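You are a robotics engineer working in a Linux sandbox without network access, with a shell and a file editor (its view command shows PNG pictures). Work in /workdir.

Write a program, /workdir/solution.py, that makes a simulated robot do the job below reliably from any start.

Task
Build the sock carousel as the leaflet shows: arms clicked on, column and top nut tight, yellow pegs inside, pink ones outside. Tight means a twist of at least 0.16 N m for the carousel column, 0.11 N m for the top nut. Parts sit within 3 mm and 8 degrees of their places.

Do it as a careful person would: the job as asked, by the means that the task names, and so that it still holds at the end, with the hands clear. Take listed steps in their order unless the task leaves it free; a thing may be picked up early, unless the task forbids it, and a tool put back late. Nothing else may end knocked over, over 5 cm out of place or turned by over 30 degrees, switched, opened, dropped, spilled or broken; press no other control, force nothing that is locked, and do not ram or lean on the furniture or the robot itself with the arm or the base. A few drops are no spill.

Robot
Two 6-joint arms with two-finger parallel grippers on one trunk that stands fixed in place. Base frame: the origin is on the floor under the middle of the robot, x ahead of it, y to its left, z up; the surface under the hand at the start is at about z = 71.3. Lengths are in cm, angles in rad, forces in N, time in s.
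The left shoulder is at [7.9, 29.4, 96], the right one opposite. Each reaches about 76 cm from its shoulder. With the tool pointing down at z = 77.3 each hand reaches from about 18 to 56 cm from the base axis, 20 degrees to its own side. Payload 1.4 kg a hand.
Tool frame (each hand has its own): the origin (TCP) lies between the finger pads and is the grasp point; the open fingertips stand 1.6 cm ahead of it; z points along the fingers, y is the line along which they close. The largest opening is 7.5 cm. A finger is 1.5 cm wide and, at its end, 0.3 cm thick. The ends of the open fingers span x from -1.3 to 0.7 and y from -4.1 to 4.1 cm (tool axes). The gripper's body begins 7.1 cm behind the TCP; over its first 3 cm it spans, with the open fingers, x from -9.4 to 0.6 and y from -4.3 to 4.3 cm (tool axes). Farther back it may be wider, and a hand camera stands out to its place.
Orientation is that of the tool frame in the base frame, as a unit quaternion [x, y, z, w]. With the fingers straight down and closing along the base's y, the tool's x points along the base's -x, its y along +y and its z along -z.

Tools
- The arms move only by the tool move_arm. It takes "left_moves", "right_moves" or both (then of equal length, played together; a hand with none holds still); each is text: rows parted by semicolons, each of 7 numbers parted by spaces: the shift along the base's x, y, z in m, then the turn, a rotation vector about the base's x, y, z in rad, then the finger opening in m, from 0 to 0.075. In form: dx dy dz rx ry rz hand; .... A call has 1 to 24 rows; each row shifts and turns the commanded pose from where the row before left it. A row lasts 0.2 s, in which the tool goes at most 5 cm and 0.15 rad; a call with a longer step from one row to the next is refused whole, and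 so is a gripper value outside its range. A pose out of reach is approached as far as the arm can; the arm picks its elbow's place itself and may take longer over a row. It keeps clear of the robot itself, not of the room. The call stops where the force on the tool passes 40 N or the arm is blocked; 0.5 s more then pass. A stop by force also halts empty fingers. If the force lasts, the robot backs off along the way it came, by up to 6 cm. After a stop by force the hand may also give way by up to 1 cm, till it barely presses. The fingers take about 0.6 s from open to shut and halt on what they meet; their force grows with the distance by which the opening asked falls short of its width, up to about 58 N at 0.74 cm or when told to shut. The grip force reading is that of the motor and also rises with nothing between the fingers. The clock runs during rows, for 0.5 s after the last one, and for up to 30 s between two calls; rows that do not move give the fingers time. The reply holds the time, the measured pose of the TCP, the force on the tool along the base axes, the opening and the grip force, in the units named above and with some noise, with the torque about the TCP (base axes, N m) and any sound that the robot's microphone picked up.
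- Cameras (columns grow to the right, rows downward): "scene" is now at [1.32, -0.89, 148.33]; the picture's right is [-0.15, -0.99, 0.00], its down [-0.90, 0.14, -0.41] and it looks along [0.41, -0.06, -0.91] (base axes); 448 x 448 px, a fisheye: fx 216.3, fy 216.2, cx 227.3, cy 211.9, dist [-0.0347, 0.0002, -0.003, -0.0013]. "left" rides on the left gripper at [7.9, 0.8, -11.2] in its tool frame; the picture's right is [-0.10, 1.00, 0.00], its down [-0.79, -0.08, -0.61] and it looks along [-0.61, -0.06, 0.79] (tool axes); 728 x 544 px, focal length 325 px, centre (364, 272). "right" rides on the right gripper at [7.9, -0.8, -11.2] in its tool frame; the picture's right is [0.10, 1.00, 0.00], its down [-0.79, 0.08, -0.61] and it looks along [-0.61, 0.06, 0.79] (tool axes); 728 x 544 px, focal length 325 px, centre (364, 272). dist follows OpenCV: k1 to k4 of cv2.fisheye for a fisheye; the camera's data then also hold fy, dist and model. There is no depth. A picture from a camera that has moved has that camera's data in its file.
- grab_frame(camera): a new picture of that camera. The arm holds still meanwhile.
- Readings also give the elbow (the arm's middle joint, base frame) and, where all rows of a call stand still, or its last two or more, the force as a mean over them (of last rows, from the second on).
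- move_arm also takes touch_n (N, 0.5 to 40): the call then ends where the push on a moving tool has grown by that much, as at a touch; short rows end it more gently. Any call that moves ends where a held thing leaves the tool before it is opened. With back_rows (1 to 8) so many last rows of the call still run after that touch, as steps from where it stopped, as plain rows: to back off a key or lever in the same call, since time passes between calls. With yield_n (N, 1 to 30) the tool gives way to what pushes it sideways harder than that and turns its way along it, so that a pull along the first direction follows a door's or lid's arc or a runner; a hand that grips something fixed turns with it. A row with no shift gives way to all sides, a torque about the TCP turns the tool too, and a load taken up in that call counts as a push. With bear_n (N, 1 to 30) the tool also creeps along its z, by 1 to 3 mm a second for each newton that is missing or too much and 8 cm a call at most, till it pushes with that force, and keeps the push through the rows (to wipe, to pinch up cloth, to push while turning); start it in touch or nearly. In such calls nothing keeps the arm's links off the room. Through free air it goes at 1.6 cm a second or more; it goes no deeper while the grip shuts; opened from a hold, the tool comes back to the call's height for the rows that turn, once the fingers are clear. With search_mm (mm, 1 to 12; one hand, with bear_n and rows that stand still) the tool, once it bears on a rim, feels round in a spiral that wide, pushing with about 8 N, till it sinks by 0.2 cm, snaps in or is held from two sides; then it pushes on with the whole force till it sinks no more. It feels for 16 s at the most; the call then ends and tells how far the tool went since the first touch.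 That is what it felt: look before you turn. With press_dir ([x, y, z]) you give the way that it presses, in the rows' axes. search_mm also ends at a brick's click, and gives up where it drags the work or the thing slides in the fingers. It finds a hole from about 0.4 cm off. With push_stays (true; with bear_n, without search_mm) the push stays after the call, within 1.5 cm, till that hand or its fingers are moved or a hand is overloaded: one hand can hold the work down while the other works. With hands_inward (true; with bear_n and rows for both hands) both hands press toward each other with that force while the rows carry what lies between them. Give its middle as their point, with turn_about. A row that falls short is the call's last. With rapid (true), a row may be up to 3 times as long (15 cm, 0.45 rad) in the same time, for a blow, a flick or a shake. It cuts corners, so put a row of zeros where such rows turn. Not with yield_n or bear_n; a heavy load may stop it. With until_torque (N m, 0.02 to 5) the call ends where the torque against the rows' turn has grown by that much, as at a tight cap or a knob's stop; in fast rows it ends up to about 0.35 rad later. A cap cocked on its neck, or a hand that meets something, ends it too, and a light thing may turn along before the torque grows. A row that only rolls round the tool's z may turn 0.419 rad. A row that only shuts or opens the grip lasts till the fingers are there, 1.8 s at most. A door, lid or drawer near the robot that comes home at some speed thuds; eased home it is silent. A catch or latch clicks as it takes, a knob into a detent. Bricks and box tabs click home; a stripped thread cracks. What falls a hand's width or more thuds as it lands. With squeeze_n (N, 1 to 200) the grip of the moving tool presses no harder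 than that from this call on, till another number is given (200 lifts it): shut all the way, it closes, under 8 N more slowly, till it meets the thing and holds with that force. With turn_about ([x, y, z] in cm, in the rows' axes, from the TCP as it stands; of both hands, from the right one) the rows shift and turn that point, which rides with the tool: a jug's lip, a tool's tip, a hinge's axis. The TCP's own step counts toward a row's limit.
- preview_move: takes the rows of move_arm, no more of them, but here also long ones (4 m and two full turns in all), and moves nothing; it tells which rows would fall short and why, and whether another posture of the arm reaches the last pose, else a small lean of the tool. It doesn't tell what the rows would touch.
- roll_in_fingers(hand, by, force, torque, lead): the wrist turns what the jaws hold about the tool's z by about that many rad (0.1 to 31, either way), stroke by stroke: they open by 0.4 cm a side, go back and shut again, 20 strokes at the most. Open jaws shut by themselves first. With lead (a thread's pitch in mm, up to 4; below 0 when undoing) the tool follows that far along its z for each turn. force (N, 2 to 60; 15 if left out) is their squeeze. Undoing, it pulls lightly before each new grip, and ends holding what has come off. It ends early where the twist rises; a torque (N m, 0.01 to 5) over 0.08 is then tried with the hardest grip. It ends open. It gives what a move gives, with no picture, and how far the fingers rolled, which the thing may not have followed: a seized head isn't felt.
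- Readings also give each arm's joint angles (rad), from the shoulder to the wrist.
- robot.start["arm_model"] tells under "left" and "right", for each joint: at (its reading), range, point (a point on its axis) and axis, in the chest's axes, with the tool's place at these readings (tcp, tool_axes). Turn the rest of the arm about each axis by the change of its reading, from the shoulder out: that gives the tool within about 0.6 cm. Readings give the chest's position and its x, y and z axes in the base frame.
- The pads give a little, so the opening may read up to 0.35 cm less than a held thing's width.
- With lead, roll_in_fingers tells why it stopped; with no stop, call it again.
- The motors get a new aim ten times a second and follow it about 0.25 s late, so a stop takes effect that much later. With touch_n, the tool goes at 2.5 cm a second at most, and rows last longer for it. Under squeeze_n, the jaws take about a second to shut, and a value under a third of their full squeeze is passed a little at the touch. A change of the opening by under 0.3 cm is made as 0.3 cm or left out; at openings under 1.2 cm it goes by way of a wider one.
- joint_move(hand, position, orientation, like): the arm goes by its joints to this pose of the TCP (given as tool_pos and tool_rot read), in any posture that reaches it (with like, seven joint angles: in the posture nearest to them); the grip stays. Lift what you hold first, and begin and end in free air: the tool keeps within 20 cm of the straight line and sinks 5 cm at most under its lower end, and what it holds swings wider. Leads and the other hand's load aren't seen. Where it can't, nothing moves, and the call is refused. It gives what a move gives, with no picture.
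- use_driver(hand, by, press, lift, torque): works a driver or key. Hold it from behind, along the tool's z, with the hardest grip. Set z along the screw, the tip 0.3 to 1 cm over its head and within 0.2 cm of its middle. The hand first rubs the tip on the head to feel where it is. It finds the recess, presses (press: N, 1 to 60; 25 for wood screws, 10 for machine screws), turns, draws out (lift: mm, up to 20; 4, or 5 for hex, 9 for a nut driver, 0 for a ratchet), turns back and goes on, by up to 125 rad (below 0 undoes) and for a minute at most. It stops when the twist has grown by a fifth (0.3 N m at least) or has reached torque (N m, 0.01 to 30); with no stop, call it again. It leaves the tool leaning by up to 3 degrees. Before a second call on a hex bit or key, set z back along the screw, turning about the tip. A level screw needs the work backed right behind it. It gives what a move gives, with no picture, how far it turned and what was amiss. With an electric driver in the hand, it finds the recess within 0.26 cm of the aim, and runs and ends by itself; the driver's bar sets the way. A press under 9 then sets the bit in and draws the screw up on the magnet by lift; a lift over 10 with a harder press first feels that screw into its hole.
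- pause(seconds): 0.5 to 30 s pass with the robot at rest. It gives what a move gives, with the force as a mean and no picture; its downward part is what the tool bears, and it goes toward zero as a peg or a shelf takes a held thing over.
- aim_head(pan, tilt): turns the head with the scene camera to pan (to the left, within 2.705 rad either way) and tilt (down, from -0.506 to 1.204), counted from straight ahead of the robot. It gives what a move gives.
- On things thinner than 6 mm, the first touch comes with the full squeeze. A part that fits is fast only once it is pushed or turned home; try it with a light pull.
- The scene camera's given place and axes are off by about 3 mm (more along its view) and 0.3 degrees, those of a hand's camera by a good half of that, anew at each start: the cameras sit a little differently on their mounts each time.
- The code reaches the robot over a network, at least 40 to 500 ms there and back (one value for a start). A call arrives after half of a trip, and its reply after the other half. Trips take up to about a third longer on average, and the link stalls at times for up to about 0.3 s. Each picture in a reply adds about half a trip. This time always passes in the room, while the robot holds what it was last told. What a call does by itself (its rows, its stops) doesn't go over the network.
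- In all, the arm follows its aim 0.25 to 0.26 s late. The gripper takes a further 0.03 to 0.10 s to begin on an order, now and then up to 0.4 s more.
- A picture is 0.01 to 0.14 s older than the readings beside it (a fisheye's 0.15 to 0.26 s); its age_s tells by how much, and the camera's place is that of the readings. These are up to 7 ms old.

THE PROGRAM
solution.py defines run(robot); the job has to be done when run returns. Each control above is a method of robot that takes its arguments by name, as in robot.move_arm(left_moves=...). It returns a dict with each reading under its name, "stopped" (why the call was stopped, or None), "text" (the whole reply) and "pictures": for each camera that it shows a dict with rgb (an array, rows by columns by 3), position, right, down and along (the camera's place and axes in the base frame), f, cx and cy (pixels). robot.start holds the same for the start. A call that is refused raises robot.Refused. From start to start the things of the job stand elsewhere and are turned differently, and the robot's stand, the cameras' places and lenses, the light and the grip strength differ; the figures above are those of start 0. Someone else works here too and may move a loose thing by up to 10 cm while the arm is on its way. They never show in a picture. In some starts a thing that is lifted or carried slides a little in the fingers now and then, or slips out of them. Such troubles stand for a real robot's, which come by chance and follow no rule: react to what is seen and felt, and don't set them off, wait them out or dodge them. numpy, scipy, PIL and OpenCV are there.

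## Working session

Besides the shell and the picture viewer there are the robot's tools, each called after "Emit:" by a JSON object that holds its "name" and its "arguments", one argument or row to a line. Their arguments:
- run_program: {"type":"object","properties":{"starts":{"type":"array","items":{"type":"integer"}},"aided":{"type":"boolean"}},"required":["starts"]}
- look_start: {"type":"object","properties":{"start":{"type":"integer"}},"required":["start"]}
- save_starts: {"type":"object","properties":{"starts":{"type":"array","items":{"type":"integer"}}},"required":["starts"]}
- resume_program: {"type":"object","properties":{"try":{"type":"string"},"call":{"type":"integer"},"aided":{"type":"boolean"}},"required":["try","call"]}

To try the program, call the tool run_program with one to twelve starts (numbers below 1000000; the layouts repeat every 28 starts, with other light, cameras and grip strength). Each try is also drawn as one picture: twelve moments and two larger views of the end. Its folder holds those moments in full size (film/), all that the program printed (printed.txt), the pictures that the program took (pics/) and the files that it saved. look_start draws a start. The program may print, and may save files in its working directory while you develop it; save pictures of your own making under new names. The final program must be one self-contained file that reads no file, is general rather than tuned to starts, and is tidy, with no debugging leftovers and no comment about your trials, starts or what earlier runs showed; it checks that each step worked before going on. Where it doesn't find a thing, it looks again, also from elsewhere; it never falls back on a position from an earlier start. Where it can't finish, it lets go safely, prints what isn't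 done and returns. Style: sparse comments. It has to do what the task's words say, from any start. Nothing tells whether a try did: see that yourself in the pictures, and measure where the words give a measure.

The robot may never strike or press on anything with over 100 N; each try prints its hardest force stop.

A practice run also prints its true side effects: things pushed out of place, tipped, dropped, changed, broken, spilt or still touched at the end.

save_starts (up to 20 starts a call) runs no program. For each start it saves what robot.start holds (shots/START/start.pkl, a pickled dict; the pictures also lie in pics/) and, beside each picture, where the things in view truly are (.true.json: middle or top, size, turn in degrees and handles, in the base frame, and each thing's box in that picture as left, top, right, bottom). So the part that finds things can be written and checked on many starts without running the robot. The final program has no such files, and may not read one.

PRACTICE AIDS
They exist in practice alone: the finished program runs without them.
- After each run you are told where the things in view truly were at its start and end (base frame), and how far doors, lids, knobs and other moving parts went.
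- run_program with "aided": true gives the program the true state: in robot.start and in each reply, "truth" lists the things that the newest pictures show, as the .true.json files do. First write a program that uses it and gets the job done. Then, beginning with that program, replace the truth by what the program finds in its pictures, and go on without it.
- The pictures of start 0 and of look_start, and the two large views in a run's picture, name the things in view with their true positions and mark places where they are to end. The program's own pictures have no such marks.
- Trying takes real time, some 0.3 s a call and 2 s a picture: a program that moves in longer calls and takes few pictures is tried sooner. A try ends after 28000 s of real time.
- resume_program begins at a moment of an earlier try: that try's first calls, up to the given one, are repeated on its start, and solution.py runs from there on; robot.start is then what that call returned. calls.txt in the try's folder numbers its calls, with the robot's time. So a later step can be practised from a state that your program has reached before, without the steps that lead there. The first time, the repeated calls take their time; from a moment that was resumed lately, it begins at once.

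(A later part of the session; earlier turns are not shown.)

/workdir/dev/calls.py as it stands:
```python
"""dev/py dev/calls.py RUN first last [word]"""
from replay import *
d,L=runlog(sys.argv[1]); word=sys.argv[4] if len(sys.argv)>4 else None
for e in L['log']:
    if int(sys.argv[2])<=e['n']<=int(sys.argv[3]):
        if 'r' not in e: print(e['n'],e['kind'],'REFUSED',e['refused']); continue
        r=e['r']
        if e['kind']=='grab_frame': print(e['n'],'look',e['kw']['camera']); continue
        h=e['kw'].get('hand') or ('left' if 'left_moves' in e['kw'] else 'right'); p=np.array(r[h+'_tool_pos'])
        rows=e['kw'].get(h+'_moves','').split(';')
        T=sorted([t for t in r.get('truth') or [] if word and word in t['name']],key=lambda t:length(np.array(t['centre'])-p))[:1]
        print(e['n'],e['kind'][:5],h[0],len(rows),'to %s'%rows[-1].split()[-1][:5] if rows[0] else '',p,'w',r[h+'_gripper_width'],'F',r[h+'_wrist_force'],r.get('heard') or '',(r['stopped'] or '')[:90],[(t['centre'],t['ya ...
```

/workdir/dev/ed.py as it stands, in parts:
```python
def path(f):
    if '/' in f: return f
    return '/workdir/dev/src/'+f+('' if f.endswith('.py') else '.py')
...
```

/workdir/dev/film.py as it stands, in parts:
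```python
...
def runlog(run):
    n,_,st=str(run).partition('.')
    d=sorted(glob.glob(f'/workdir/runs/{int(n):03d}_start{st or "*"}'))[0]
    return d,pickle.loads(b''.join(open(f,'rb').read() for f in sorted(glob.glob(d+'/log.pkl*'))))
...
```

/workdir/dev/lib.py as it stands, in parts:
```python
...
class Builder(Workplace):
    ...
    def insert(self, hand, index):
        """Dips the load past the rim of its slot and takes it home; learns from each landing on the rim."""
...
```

```bash
cd /workdir && awk -F'[][]' '$2>=273 && $2<=296 || $2>=365 && $2<=600' runs/066_start59/trace.txt | grep -v -E "   miss|   land" | cut -c1-175 | head -120; dev/py dev/calls.py 66.59 452 466 | cut -c1-260
```

```text
   [273] met 0.77/69 0.95/231 dz 0.00 spun [-0.06 -0.03  0.08] [-1.6  3.5 40.8] [(-49.0, 4)] 
[273] inspect arm 0 0.03 met 0.99 122.00 colour 0.95 1.00
[273] unseen 0
[273] move arm 3.05 right [0.35] [0.96] [1.8] 3 [ 35.19 -28.73  74.5 ]
[275] confirm arm 0.99 142.00 0.91 1.00 [ 0.1   0.02  0.04 -0.    0.    0.01] [ 0.    0.01 -0.01]
[277] confirm arm 0.99 178.00 0.90 1.00 [-0.16 -0.06 -0.   -0.    0.   -0.01] [ 0.  0. -0.]
[279] pick miss [0.05 0.09 0.09 0.   0.   0.  ]
[281] TROUBLE no free way for the right arm 
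[284]    held 0.98 176.00 [3.38 0.02 0.81]
[291] set down [([45.6, -18.0, 74.5], -180.0, 0, 74.0)]
[295] move arm 3.39 right [0.35] [0.96] [1.8] 3 [ 45.08 -17.85  74.5 ]
   [365] met 0.84/88 0.91/401 dz 0.00 spun [-0.01  0.03 -0.07] [-0.5 -0.4 44. ] [(-46.0, 0)] 
[365] inspect arm 2 0.02 met 0.99 132.00 colour 0.95 0.96
[365] unseen 0
[365] move arm 3.17 right [-0.52] [0.14] [1.8] 1 [ 30.54 -29.16  74.49]
[367] confirm arm 0.99 124.00 1.00 1.00 [-0.1   0.03 -0.13  0.   -0.   -0.  ] [ 0.   -0.    0.01]
[369] confirm arm 0.99 101.00 0.99 0.77 [ 0.04  0.03 -0.01  0.    0.    0.  ] [-0.    0.   -0.01]
[370] pick miss [ 0.25  0.04  0.05 -0.   -0.01  0.  ]
[374]    held 0.62 36.00 [-4.1  -0.06 -0.17]
   [374] met 0.84/50 0.84/417 dz -0.05 spun [-0.01  0.01 -0.12] [ 0.   0.1 43.9] [(-46.0, 0)] SKEW seen 0.3 true 1 ERR arm lean -30 along -0.13 prior -0.23 lat 0.13
[376]    held 0.75 34.00 [-3.9  -0.07 -0.75]
   [376] met 0.83/54 0.85/415 dz -0.00 spun [-0.02  0.04  0.  ] [-0.1  0.1 44.2] [(-46.0, 0)] SKEW seen -0.7 true 0 ERR arm lean -30 along -0.79 prior -0.79 lat 0.11
[382]    held 0.82 33.00 [-3.91 -0.09 -0.75]
   [382] met 0.43/29 0.91/403 dz 0.00 spun [-0.02  0.04  0.  ] [ 1.8 -0.8 44.2] [(-46.0, 0)] SKEW seen 0.5 true 2 ERR arm lean -30 along -0.54 prior -0.54 lat 0.03
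[387]    held 0.83 34.00 [-3.91 -0.09 -0.74]
   [387] met 0.71/31 0.90/399 dz -0.03 spun [-0.03  0.09  0.01] [ 1.5 -0.7 44.5] [(-46.0, 0)] SKEW seen -1.0 true 0 ERR arm lean -30 along -0.59 prior -0.59 lat 0.03
[388] dip 0.68 [-0.9 -1.9  2.7] [([33.5, -3.2, 86.1], 134.0, 19, 84.0)]
   [389] met 0.75/31 0.89/447 dz -0.04 spun [-0.02  0.08  0.05] [ 1.9 -0.6 44.5] [(-45.0, 0)] SKEW seen -1.2 true -1 ERR arm lean -30 along -0.61 prior -0.61 lat 0.06
[389] sunk 0.67 [0.   0.   0.05] [-0.18 -0.18 -0.67]
[389] square [ 0.    0.    0.    3.02 -0.6   5.02] [-0.9 -1.9  2.7]
   [392] met 0.64/32 0.88/447 dz -0.04 spun [ 0.    0.07 -0.01] [ 1.8 -0.6 44.2] [(-46.0, 0)] SKEW seen 0.1 true 2 ERR arm lean -30 along -0.54 prior -0.55 lat 0.15
[392] square [ 0.    0.    0.    3.53 -1.29  1.44] [-1.8 -5.   0.2]
[393] push 6 [0.3 0.4 8.8] 
[394] push 12 [-0.7  4.9 10.9] 
[395] push 17 [-0.7 -0.5 17.3] 
[396] push 22 [-1.   5.2 20.2] 
[397] push 27 [-2.4  2.1 28.2] 
[398] push 32 [-0.3  3.8 26. ] 
[399] TROUBLE the arm does not click 
[403]    held 0.74 36.00 [-4.14 -0.08 -0.2 ]
[409] set down [([49.2, -18.0, 75.1], -89.0, 7, 74.0)]
[413] move arm 1.68 right [-0.52] [0.14] [1.8] None [ 48.59 -17.93  74.5 ]
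[415] confirm arm 0.99 114.00 1.00 1.00 [-0.12  0.22 -0.07 -0.   -0.    0.01] [ 0.    0.01 -0.04]
[417] confirm arm 0.99 144.00 1.00 1.00 [ 0.22 -0.1   0.1  -0.    0.   -0.  ] [-0.01 -0.02  0.09]
[418] pick miss [ 0.03 -0.   -0.13  0.01  0.   -0.  ]
[423]    held 0.86 147.00 [ 2.64 -0.1   3.99]
[431] set down [([35.3, -56.5, 78.8], 177.0, 110, 74.0)]
[440] search arm 1 1
[440] move arm 3.26 right [0.35] [0.96] [1.8] 1 [ 31.28 -56.94  74.5 ]
[442] confirm arm 0.99 142.00 1.00 1.00 [ 0.17 -0.18  0.02 -0.    0.    0.  ] [ 0.    0.   -0.01]
[444] confirm arm 0.99 178.00 1.00 1.00 [-0.21  0.1   0.05  0.    0.    0.  ] [-0.04 -0.01  0.05]
[445] pick miss [ 0.06 -0.04 -0.03  0.    0.   -0.  ]
[449]    held 0.99 171.00 [ 3.17 -0.01  0.9 ]
   [449] met 0.86/65 0.90/258 dz -0.15 spun [-0.    0.01 -0.04] [ 0.1 -0.4 44.8] [(-45.0, 0)] SKEW seen -0.9 true -1 ERR arm lean 20 along 0.01 prior -0.07 lat 0.12
[451]    held 0.97 171.00 [ 3.17 -0.01  0.9 ]
   [451] met 0.86/88 0.90/257 dz -0.09 spun [ 0.07 -0.04 -0.  ] [ 0.  -0.4 44.5] [(-45.0, 0)] SKEW seen 0.3 true 0 ERR arm lean 20 along -0.09 prior -0.18 lat 0.14
[456]    held 0.99 171.00 [ 3.17 -0.02  0.9 ]
   [456] met 0.84/95 0.89/275 dz -0.08 spun [ 0.08 -0.03  0.  ] [-0.  -0.3 44.8] [(-45.0, 0)] SKEW seen -3.2 true -3 ERR arm lean 20 along -0.11 prior -0.19 lat 0.12
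[457] dip 0.79 [-1.2 -2.3  0.7] [([33.7, -2.9, 86.4], 132.0, 179, 85.8)]
   [458] met 0.87/140 0.94/248 dz -0.03 spun [-0.   -0.05 -0.03] [-0.2 -0.5 46.8] [(-43.0, 0)] SKEW seen -5.3 true -5 ERR arm lean 20 along -0.17 prior -0.26 lat 0.09
[458] sunk 0.77 [-0.03  0.03  0.03] [-0.04  0.05 -0.77]
[458] square [ 0.    0.    0.    1.39 -0.75  5.21] [-1.2 -2.3  0.7]
   [461] met 0.84/159 0.92/252 dz -0.06 spun [ 0.05 -0.01  0.01] [-0.1 -0.3 42.2] [(-48.0, 0)] SKEW seen -2.0 true -1 ERR arm lean 20 along -0.05 prior -0.13 lat 0.09
[461] square [ 0.    0.    0.    0.93 -0.28  2.12] [-2.9 -2.7  0.9]
[462] TROUBLE the right hand has met something 
[466]    held 0.13 171.00 [3.08 0.03 0.89]
[472] set down [([51.7, -25.3, 78.1], 149.0, 120, 74.0)]
[476] spin 1.05
   [481] met 0.43/34 0.27/467 dz -0.03 spun [ 0.05 -0.01  0.01] [-0.1 -0.3 42.2] [] 
   [487] met 0.35/33 0.34/397 dz 0.00 spun [0.03 0.04 0.01] [  0.1  -0.3 102.2] [] 
[487] move arm 6.35 right [0.26] [0.03] [0.] None [ 49.77 -24.05  74.5 ]
[492] confirm arm 0.99 144.00 0.93 0.96 [-0.   -0.06 -0.14 -0.    0.   -0.  ] [ 0.02 -0.   -0.03]
[495] drag from [-0.47 -0.12 -0.3  -0.    0.01 -0.  ] [-0.4  0.   2.3] []
[496] drag to [-1.94 -2.92 -0.26  0.02  0.    0.  ] [ 5.2  1.8 -0.9] [-2.   -3.46  0.  ]
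[498] dragged []
[498] move arm 2.51 right [0.35] [0.96] [1.8] 1 [ 48.51 -26.38  74.5 ]
[500] confirm arm 0.99 142.00 1.00 1.00 [-0.02 -0.01  0.05  0.    0.   -0.  ] [ 0.01 -0.   -0.01]
[502] confirm arm 0.99 176.00 1.00 1.00 [-0.22  0.02 -0.1  -0.   -0.   -0.  ] [ 0.07 -0.03 -0.1 ]
[503] pick miss [ 0.21  0.06 -0.03  0.   -0.01 -0.  ]
[507]    held 0.98 175.00 [ 3.29 -0.02  0.87]
   [507] met 0.65/82 0.98/210 dz 0.11 spun [ 0.06  0.02 -0.17] [ 0.1 -0.6 41.4] [(-48.0, 0)] SKEW seen 61.2 true -29 ERR arm lean 20 along -0.05 prior -0.11 lat 0.08
[513]    held 0.97 175.00 [ 3.29 -0.03  0.87]
   [513] met 0.89/90 0.94/250 dz -0.11 spun [ 0.01 -0.02 -0.02] [-0.5 -0.3 41.8] [(-48.0, 0)] SKEW seen 1.7 true 2 ERR arm lean 20 along -0.05 prior -0.11 lat 0.08
[519]    held 0.99 175.00 [ 3.3  -0.03  0.86]
   [519] met 0.85/72 0.91/286 dz -0.04 spun [-0.03 -0.11 -0.02] [-0.1 -0.9 42.4] [(-48.0, 0)] SKEW seen -2.8 true -2 ERR arm lean 20 along -0.13 prior -0.18 lat 0.02
[525]    held 0.99 175.00 [ 3.3  -0.03  0.86]
   [525] met 0.84/95 0.91/269 dz -0.10 spun [ 0.02 -0.03 -0.02] [-0.2 -0.3 42.3] [(-48.0, 0)] SKEW seen -2.8 true -2 ERR arm lean 20 along -0.17 prior -0.22 lat 0.05
[531]    held 0.98 175.00 [ 3.3  -0.03  0.87]
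   [531] met 0.85/93 0.90/291 dz -0.10 spun [ 0.03 -0.06 -0.04] [-0.1 -0.5 42.3] [(-48.0, 0)] SKEW seen -3.1 true -3 ERR arm lean 20 along -0.11 prior -0.16 lat 0.06
[536] dip 0.75 [-1.4 -1.7  1.6] [([34.5, -3.0, 86.4], 131.0, 179, 85.9)]
   [537] met 0.86/132 0.88/280 dz 0.00 spun [-0.04 -0.   -0.02] [-0.7 -0.5 43.9] [(-46.0, 0)] SKEW seen -3.2 true -3 ERR arm lean 20 along -0.12 prior -0.17 lat 0.04
[537] sunk 0.83 [-0.04 -0.01  0.03] [-0.08  0.06 -0.83]
[537] square [ 0.    0.    0.    0.18 -1.01  3.01] [-1.4 -1.7  1.6]
   [540] met 0.86/134 0.89/258 dz -0.01 spun [-0.02  0.02 -0.03] [-0.8 -0.5 43.1] [(-47.0, 0)] SKEW seen -1.7 true -1 ERR arm lean 20 along -0.12 prior -0.17 lat 0.09
[540] square [ 0.    0.    0.    0.21 -1.24  2.23] [-0.7 -1.3  1.6]
   [542] met 0.86/151 0.91/265 dz -0.03 spun [ 0.01  0.03 -0.01] [-0.4 -0.5 41.9] [(-48.0, 0)] SKEW seen -2.2 true -2 ERR arm lean 20 along -0.11 prior -0.17 lat 0.05
[542] square [ 0.    0.    0.   -0.06 -0.69  1.82] [-0.9 -0.7  0.8]
[543] push 6 [ 2.6  2.7 11.1] 
[544] push 12 [ 1.7  3.1 12.2] 
[545] push 17 [-0.5 -0.5 18.7] 
[546] push 22 [ 1.5  3.6 18.9] 
[547] push 27 [ 2.4  5.5 22.8] 
[548] push 32 [ 0.   2.9 31.8] 
[549] TROUBLE the arm does not click 
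[552]    held 0.98 173.00 [ 3.3  -0.04  1.01]
[559] set down [([46.6, -23.1, 74.5], -180.0, 180, 74.0)]
[563] move arm 1.11 right [0.91] [0.41] [1.8] None [ 46.03 -22.98  74.5 ]
[565] confirm arm 0.96 98.00 0.99 1.00 [ 0.17  0.16  0.09  0.   -0.    0.  ] [-0.03 -0.    0.01]
[567] confirm arm 0.97 124.00 0.40 1.00 [-0.65 -0.31 -0.48 -0.   -0.   -0.01] [ 2.47  0.06 -0.48]
[567] TROUBLE the arm is not where it was 
[569] move arm 1.11 right [0.91] [0.41] [1.8] None [ 46.11 -22.95  74.5 ]
[571] confirm arm 0.94 100.00 0.98 1.00 [ 0.07  0.08  0.1  -0.   -0.    0.  ] [ 0.  0. -0.]
[573] confirm arm 0.96 124.00 0.38 1.00 [-0.42 -0.16 -0.42  0.    0.   -0.01] [ 2.22  0.07 -0.41]
[576] pick miss [-0.01  0.03 -0.01 -0.   -0.    0.  ]
[581]    held 0.83 83.00 [-1.67 -0.03  4.72]
[589] set down [([31.5, -30.7, 78.7], 120.0, 69, 74.0)]
[593] move arm 3.10 right [-0.26] [0.03] [1.8] 1 [ 29.2  -27.76  74.5 ]
[598] confirm arm 0.99 112.00 0.99 0.93 [ 0.15  0.14 -0.12 -0.   -0.   -0.  ] [-0.    0.   -0.02]
[600] confirm arm 0.97 112.00 0.98 0.88 [-0.13 -0.04  0.04 -0.   -0.   -0.  ] [ 0.01 -0.02  0.04]
452 move_ r 4 to 0.000 [34.91 -3.56 89.37] w 1.69 F [-2.1, -2.6, -0.5]   []
453 move_ r 5 to 0.000 [35.06 -3.48 89.38] w 1.69 F [-1.9, -1.5, 0.3]   []
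454 move_ r 4 to 0.000 [35.08 -3.47 89.38] w 1.69 F [-1.2, -1.5, -0.2]   []
455 move_ r 4 to 0.000 [35.08 -3.47 89.38] w 1.69 F [-1.9, -1.6, -0.9]   []
456 look right
457 move_ r 3 to 0.000 [34.9  -3.56 88.09] w 1.69 F [-1.2, -2.3, 0.7]   []
458 look right
459 move_ r 6 to 0.000 [35.1  -3.36 88.07] w 1.69 F [-1.4, -1.5, 1.4]   []
460 move_ r 5 to 0.000 [35.05 -3.48 88.05] w 1.69 F [-2.9, -2.7, 0.9]   []
461 look right
462 move_ r 5 to 0.000 [35.4  -3.07 88.83] w 1.68 F [0.7, -0.8, 1.7]  stopped in row 5 (right hand): the force on the tool passed its limit at 151 N (the readin []
463 move_ r 7 to 0.000 [35.01 -3.42 92.18] w 1.68 F [-0.3, 0.1, -2.0]   []
464 joint r 1  [34.95 -3.42 92.13] w 1.68 F [-1.1, 0.5, -0.3]   []
465 move_ r 12 to 0.000 [ 48.   -23.73  79.21] w 1.68 F [0.0, 0.3, 0.4]   []
466 look right
```

```bash
cd /workdir && cat > /tmp/t.py <<'E'
import sys; sys.path.insert(0,'/workdir/dev')
from film import runlog
d,L=runlog('66.59')
for e in L['log']:
    if 457<=e['n']<=463 and e['kind']!='grab_frame':
        r=e['r']; print(e['n'],r['stopped'],r.get('heard'),[(t['name'][-6:],t['centre'],t['yaw'],t['tilt']) for t in r['truth'] if 'carousel' in t['name'] and 'leaf' not in t['name']])
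        if e['n']==462: print(e['kw']); print(r['text'][:900])
    if 370<=e['n']<=376:
        r=e['r']; print(e['n'],r.get('right_tool_pos'),[(t['name'][-6:],t['centre'],t['yaw'],t['tilt']) for t in r['truth'] if 'carousel arm' in t['name']])
E
python3 /tmp/t.py; python3 dev/film.py 66.59 "[374,387,392,458,461,466]" 3 0.85
```

```text
370 [29.96, -32.6, 75.46] [('el arm', [33.5, -11.4, 86.4], -136.0, 0), ('el arm', [42.0, -3.0, 86.4], 45.0, 0), ('el arm', [31.1, -29.3, 74.5], 85.0, 0), ('el arm', [41.9, -11.5, 86.4], -45.0, 0)]
371 [30.06, -32.59, 75.36] [('el arm', [33.5, -11.4, 86.4], -136.0, 0), ('el arm', [42.0, -3.0, 86.4], 45.0, 0), ('el arm', [31.1, -29.3, 74.5], 84.0, 0), ('el arm', [41.9, -11.5, 86.4], -45.0, 0)]
372 [30.26, -32.61, 79.4] [('el arm', [33.5, -11.4, 86.4], -136.0, 0), ('el arm', [42.0, -3.0, 86.4], 45.0, 0), ('el arm', [31.2, -29.3, 78.4], 84.0, 0), ('el arm', [41.9, -11.5, 86.4], -45.0, 0)]
373 [35.16, -4.5, 90.3] [('el arm', [33.5, -11.4, 86.4], -136.0, 0), ('el arm', [42.0, -3.0, 86.4], 45.0, 0), ('el arm', [33.6, -3.1, 88.9], 134.0, 4), ('el arm', [41.9, -11.5, 86.4], -45.0, 0)]
374 None [('el arm', [33.5, -11.4, 86.4], -136.0, 0), ('el arm', [42.0, -3.0, 86.4], 45.0, 0), ('el arm', [33.6, -3.0, 89.0], 135.0, 4), ('el arm', [41.9, -11.5, 86.4], -45.0, 0)]
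375 [35.06, -4.08, 89.71] [('el arm', [33.5, -11.4, 86.4], -136.0, 0), ('el arm', [42.0, -3.0, 86.4], 45.0, 0), ('el arm', [33.5, -2.7, 88.3], 134.0, 3), ('el arm', [41.9, -11.5, 86.4], -45.0, 0)]
376 None [('el arm', [33.5, -11.4, 86.4], -136.0, 0), ('el arm', [42.0, -3.0, 86.4], 45.0, 0), ('el arm', [33.5, -2.7, 88.3], 134.0, 3), ('el arm', [41.9, -11.5, 86.4], -45.0, 0)]
457 None None [('l foot', [37.7, -7.2, 75.8], -91.0, 0), ('el hub', [37.7, -7.3, 85.8], -43.0, 0), ('el arm', [33.6, -11.6, 86.4], -133.0, 0), ('el arm', [41.8, -2.9, 86.4], 47.0, 0), ('el arm', [33.7, -2.9, 86.4], 132.0, 179), ('el arm', [42.1, -11.4, 86.4], -43.0, 0), ('column', [37.7, -7.2, 82.1], -149.0, 0)]
459 None None [('l foot', [37.7, -7.2, 75.8], -91.0, 0), ('el hub', [37.8, -7.3, 85.8], -48.0, 0), ('el arm', [33.3, -11.2, 86.4], -138.0, 0), ('el arm', [42.2, -3.3, 86.4], 42.0, 0), ('el arm', [34.0, -2.6, 86.4], 127.0, 179), ('el arm', [41.8, -11.7, 86.4], -48.0, 0), ('column', [37.7, -7.2, 82.1], -149.0, 0)]
460 None None [('l foot', [37.7, -7.2, 75.8], -91.0, 0), ('el hub', [37.8, -7.3, 85.8], -48.0, 0), ('el arm', [33.4, -11.3, 86.4], -138.0, 0), ('el arm', [42.2, -3.2, 86.4], 43.0, 0), ('el arm', [33.8, -2.8, 86.4], 131.0, 179), ('el arm', [41.8, -11.6, 86.4], -47.0, 0), ('column', [37.7, -7.2, 82.1], -149.0, 0)]
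462 stopped in row 5 (right hand): the force on the tool passed its limit at 151 N (the readings are from after the stop); the commanded pose is now the measured one None [('l foot', [38.5, -7.5, 75.8], -94.0, 0), ('el hub', [38.5, -7.5, 85.8], -87.0, 0), ('el arm', [32.6, -7.8, 86.4], -177.0, 0), ('el arm', [44.5, -7.2, 86.4], 3.0, 0), ('el arm', [37.9, -6.8, 90.4], 130.0, 124), ('el arm', [38.8, -13.5, 86.4], -87.0, 0), ('column', [38.5, -7.5, 82.2], -126.0, 0)]
{'right_moves': '0.001293 0.001109 0.000087 0.009870 -0.008656 -0.036482 0.000000; 0.000595 0.000483 0.000046 0.004443 -0.003897 -0.016423 0.000000; 0.000000 0.000000 0.000000 0.000000 0.000000 0.000000 0.000000; 0.000000 0.000000 0.000000 0.000000 0.000000 0.000000 0.000000; -0.000171 -0.000137 -0.000014 -0.001273 0.001116 0.004705 0.000000'}
time_s: 676.5
left_tool_pos: [12.7, 47.31, 102.21]
left_tool_rot: [-0.565, 0.825, 0.0, 0.003]
left_wrist_force: [0.3, 0.7, 0.4]
left_torque: [0.02, 0.0, 0.0]
left_gripper_width: 7.5
left_grip_force: 0.0
left_joint angles: [-1.203, -0.152, 0.0, 1.798, 1.492, 1.567, -0.002]
left_elbow: [5.29, 28.09, 122.1]
right_tool_pos: [35.4, -3.07, 88.83]
right_tool_rot: [0.427, 0.888, -0.034, 0.168]
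right_wrist_force: [0.7, -0.8, 1.7]
right_torque: [0.01, -0.01, 0.01]
right_gripper_width: 1.68
right_grip_force: 58.2
right_joint angles: [0.778, 0.461, 0.0, 1.602, 1.026, 1.913, 1.667]
right_elbow: [15.81, -20.31, 119.61]
right joints allow a turn about the tool's z of: [0.349, -3.84]
chest position: [0.01, -0.02, 96.0]
chest axes: [[1.0, 0.0, 0.0], [0.0, 1.0, 0.0], [0.0, 0.0, 1.0]]
head pan, tilt: [-0.152, 0.949]
stops so far: 1, the hardest at 151 N
stopped in row 5 (right hand): the force on the tool 
463 None None [('l foot', [38.5, -7.5, 75.8], -94.0, 0), ('el hub', [38.5, -7.5, 85.8], -87.0, 0), ('el arm', [32.6, -7.8, 86.4], -177.0, 0), ('el arm', [44.5, -7.2, 86.4], 3.0, 0), ('el arm', [37.5, -7.2, 93.6], 129.0, 123), ('el arm', [38.8, -13.5, 86.4], -87.0, 0), ('column', [38.5, -7.5, 82.2], -126.0, 0)]
[6, 7, 10, 13, 15, 17, 19, 21, 23, 25, 30, 33, 35, 37, 39, 41, 43, 45, 48, 50, 55, 66, 68, 70, 75, 86, 88, 91, 96, 107, 109, 111, 119, 124, 129, 131, 141, 144, 180, 213, 215, 221, 223, 227, 229, 244, 246, 248, 253, 256, 260, 262, 264, 269, 273, 275, 277, 284, 295, 297, 300, 306, 312, 316, 318, 321, 324, 328, 332, 335, 338, 344, 349, 354, 356, 361, 365, 367, 369, 374, 376, 382, 387, 389, 392, 403, 413, 415, 417, 423, 435, 437, 440, 442, 444, 449, 451, 456, 458, 461, 466, 476, 481, 487, 492, 498, 500, 502, 507, 513, 519, 525, 531, 537, 540, 542, 552, 563, 565, 567, 569, 571, 573, 581, 593, 598, 600, 608, 614, 621, 626, 631, 633, 636, 638, 642, 646, 649, 651, 656, 660, 666, 670, 672, 674, 680, 682, 688, 691, 694, 753, 801, 825, 827, 833, 835, 839, 841, 850, 852, 854, 859, 861, 866, 868, 870, 878, 880, 883, 888, 890, 896, 898, 913, 916, 918, 924, 926, 929, 933, 935, 944, 947, 949, 951, 956, 958, 963, 965, 969, 973, 983, 985, 987, 989, 991, 996, 999, 1005, 1009, 1011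, 1025, 1027, 1032, 1037, 1039, 1044, 1046, 1052, 1056, 1058, 1064, 1076, 1078, 1080, 1084, 1090, 1092, 1099, 1104, 1106, 1119, 1124, 1126, 1128]
```

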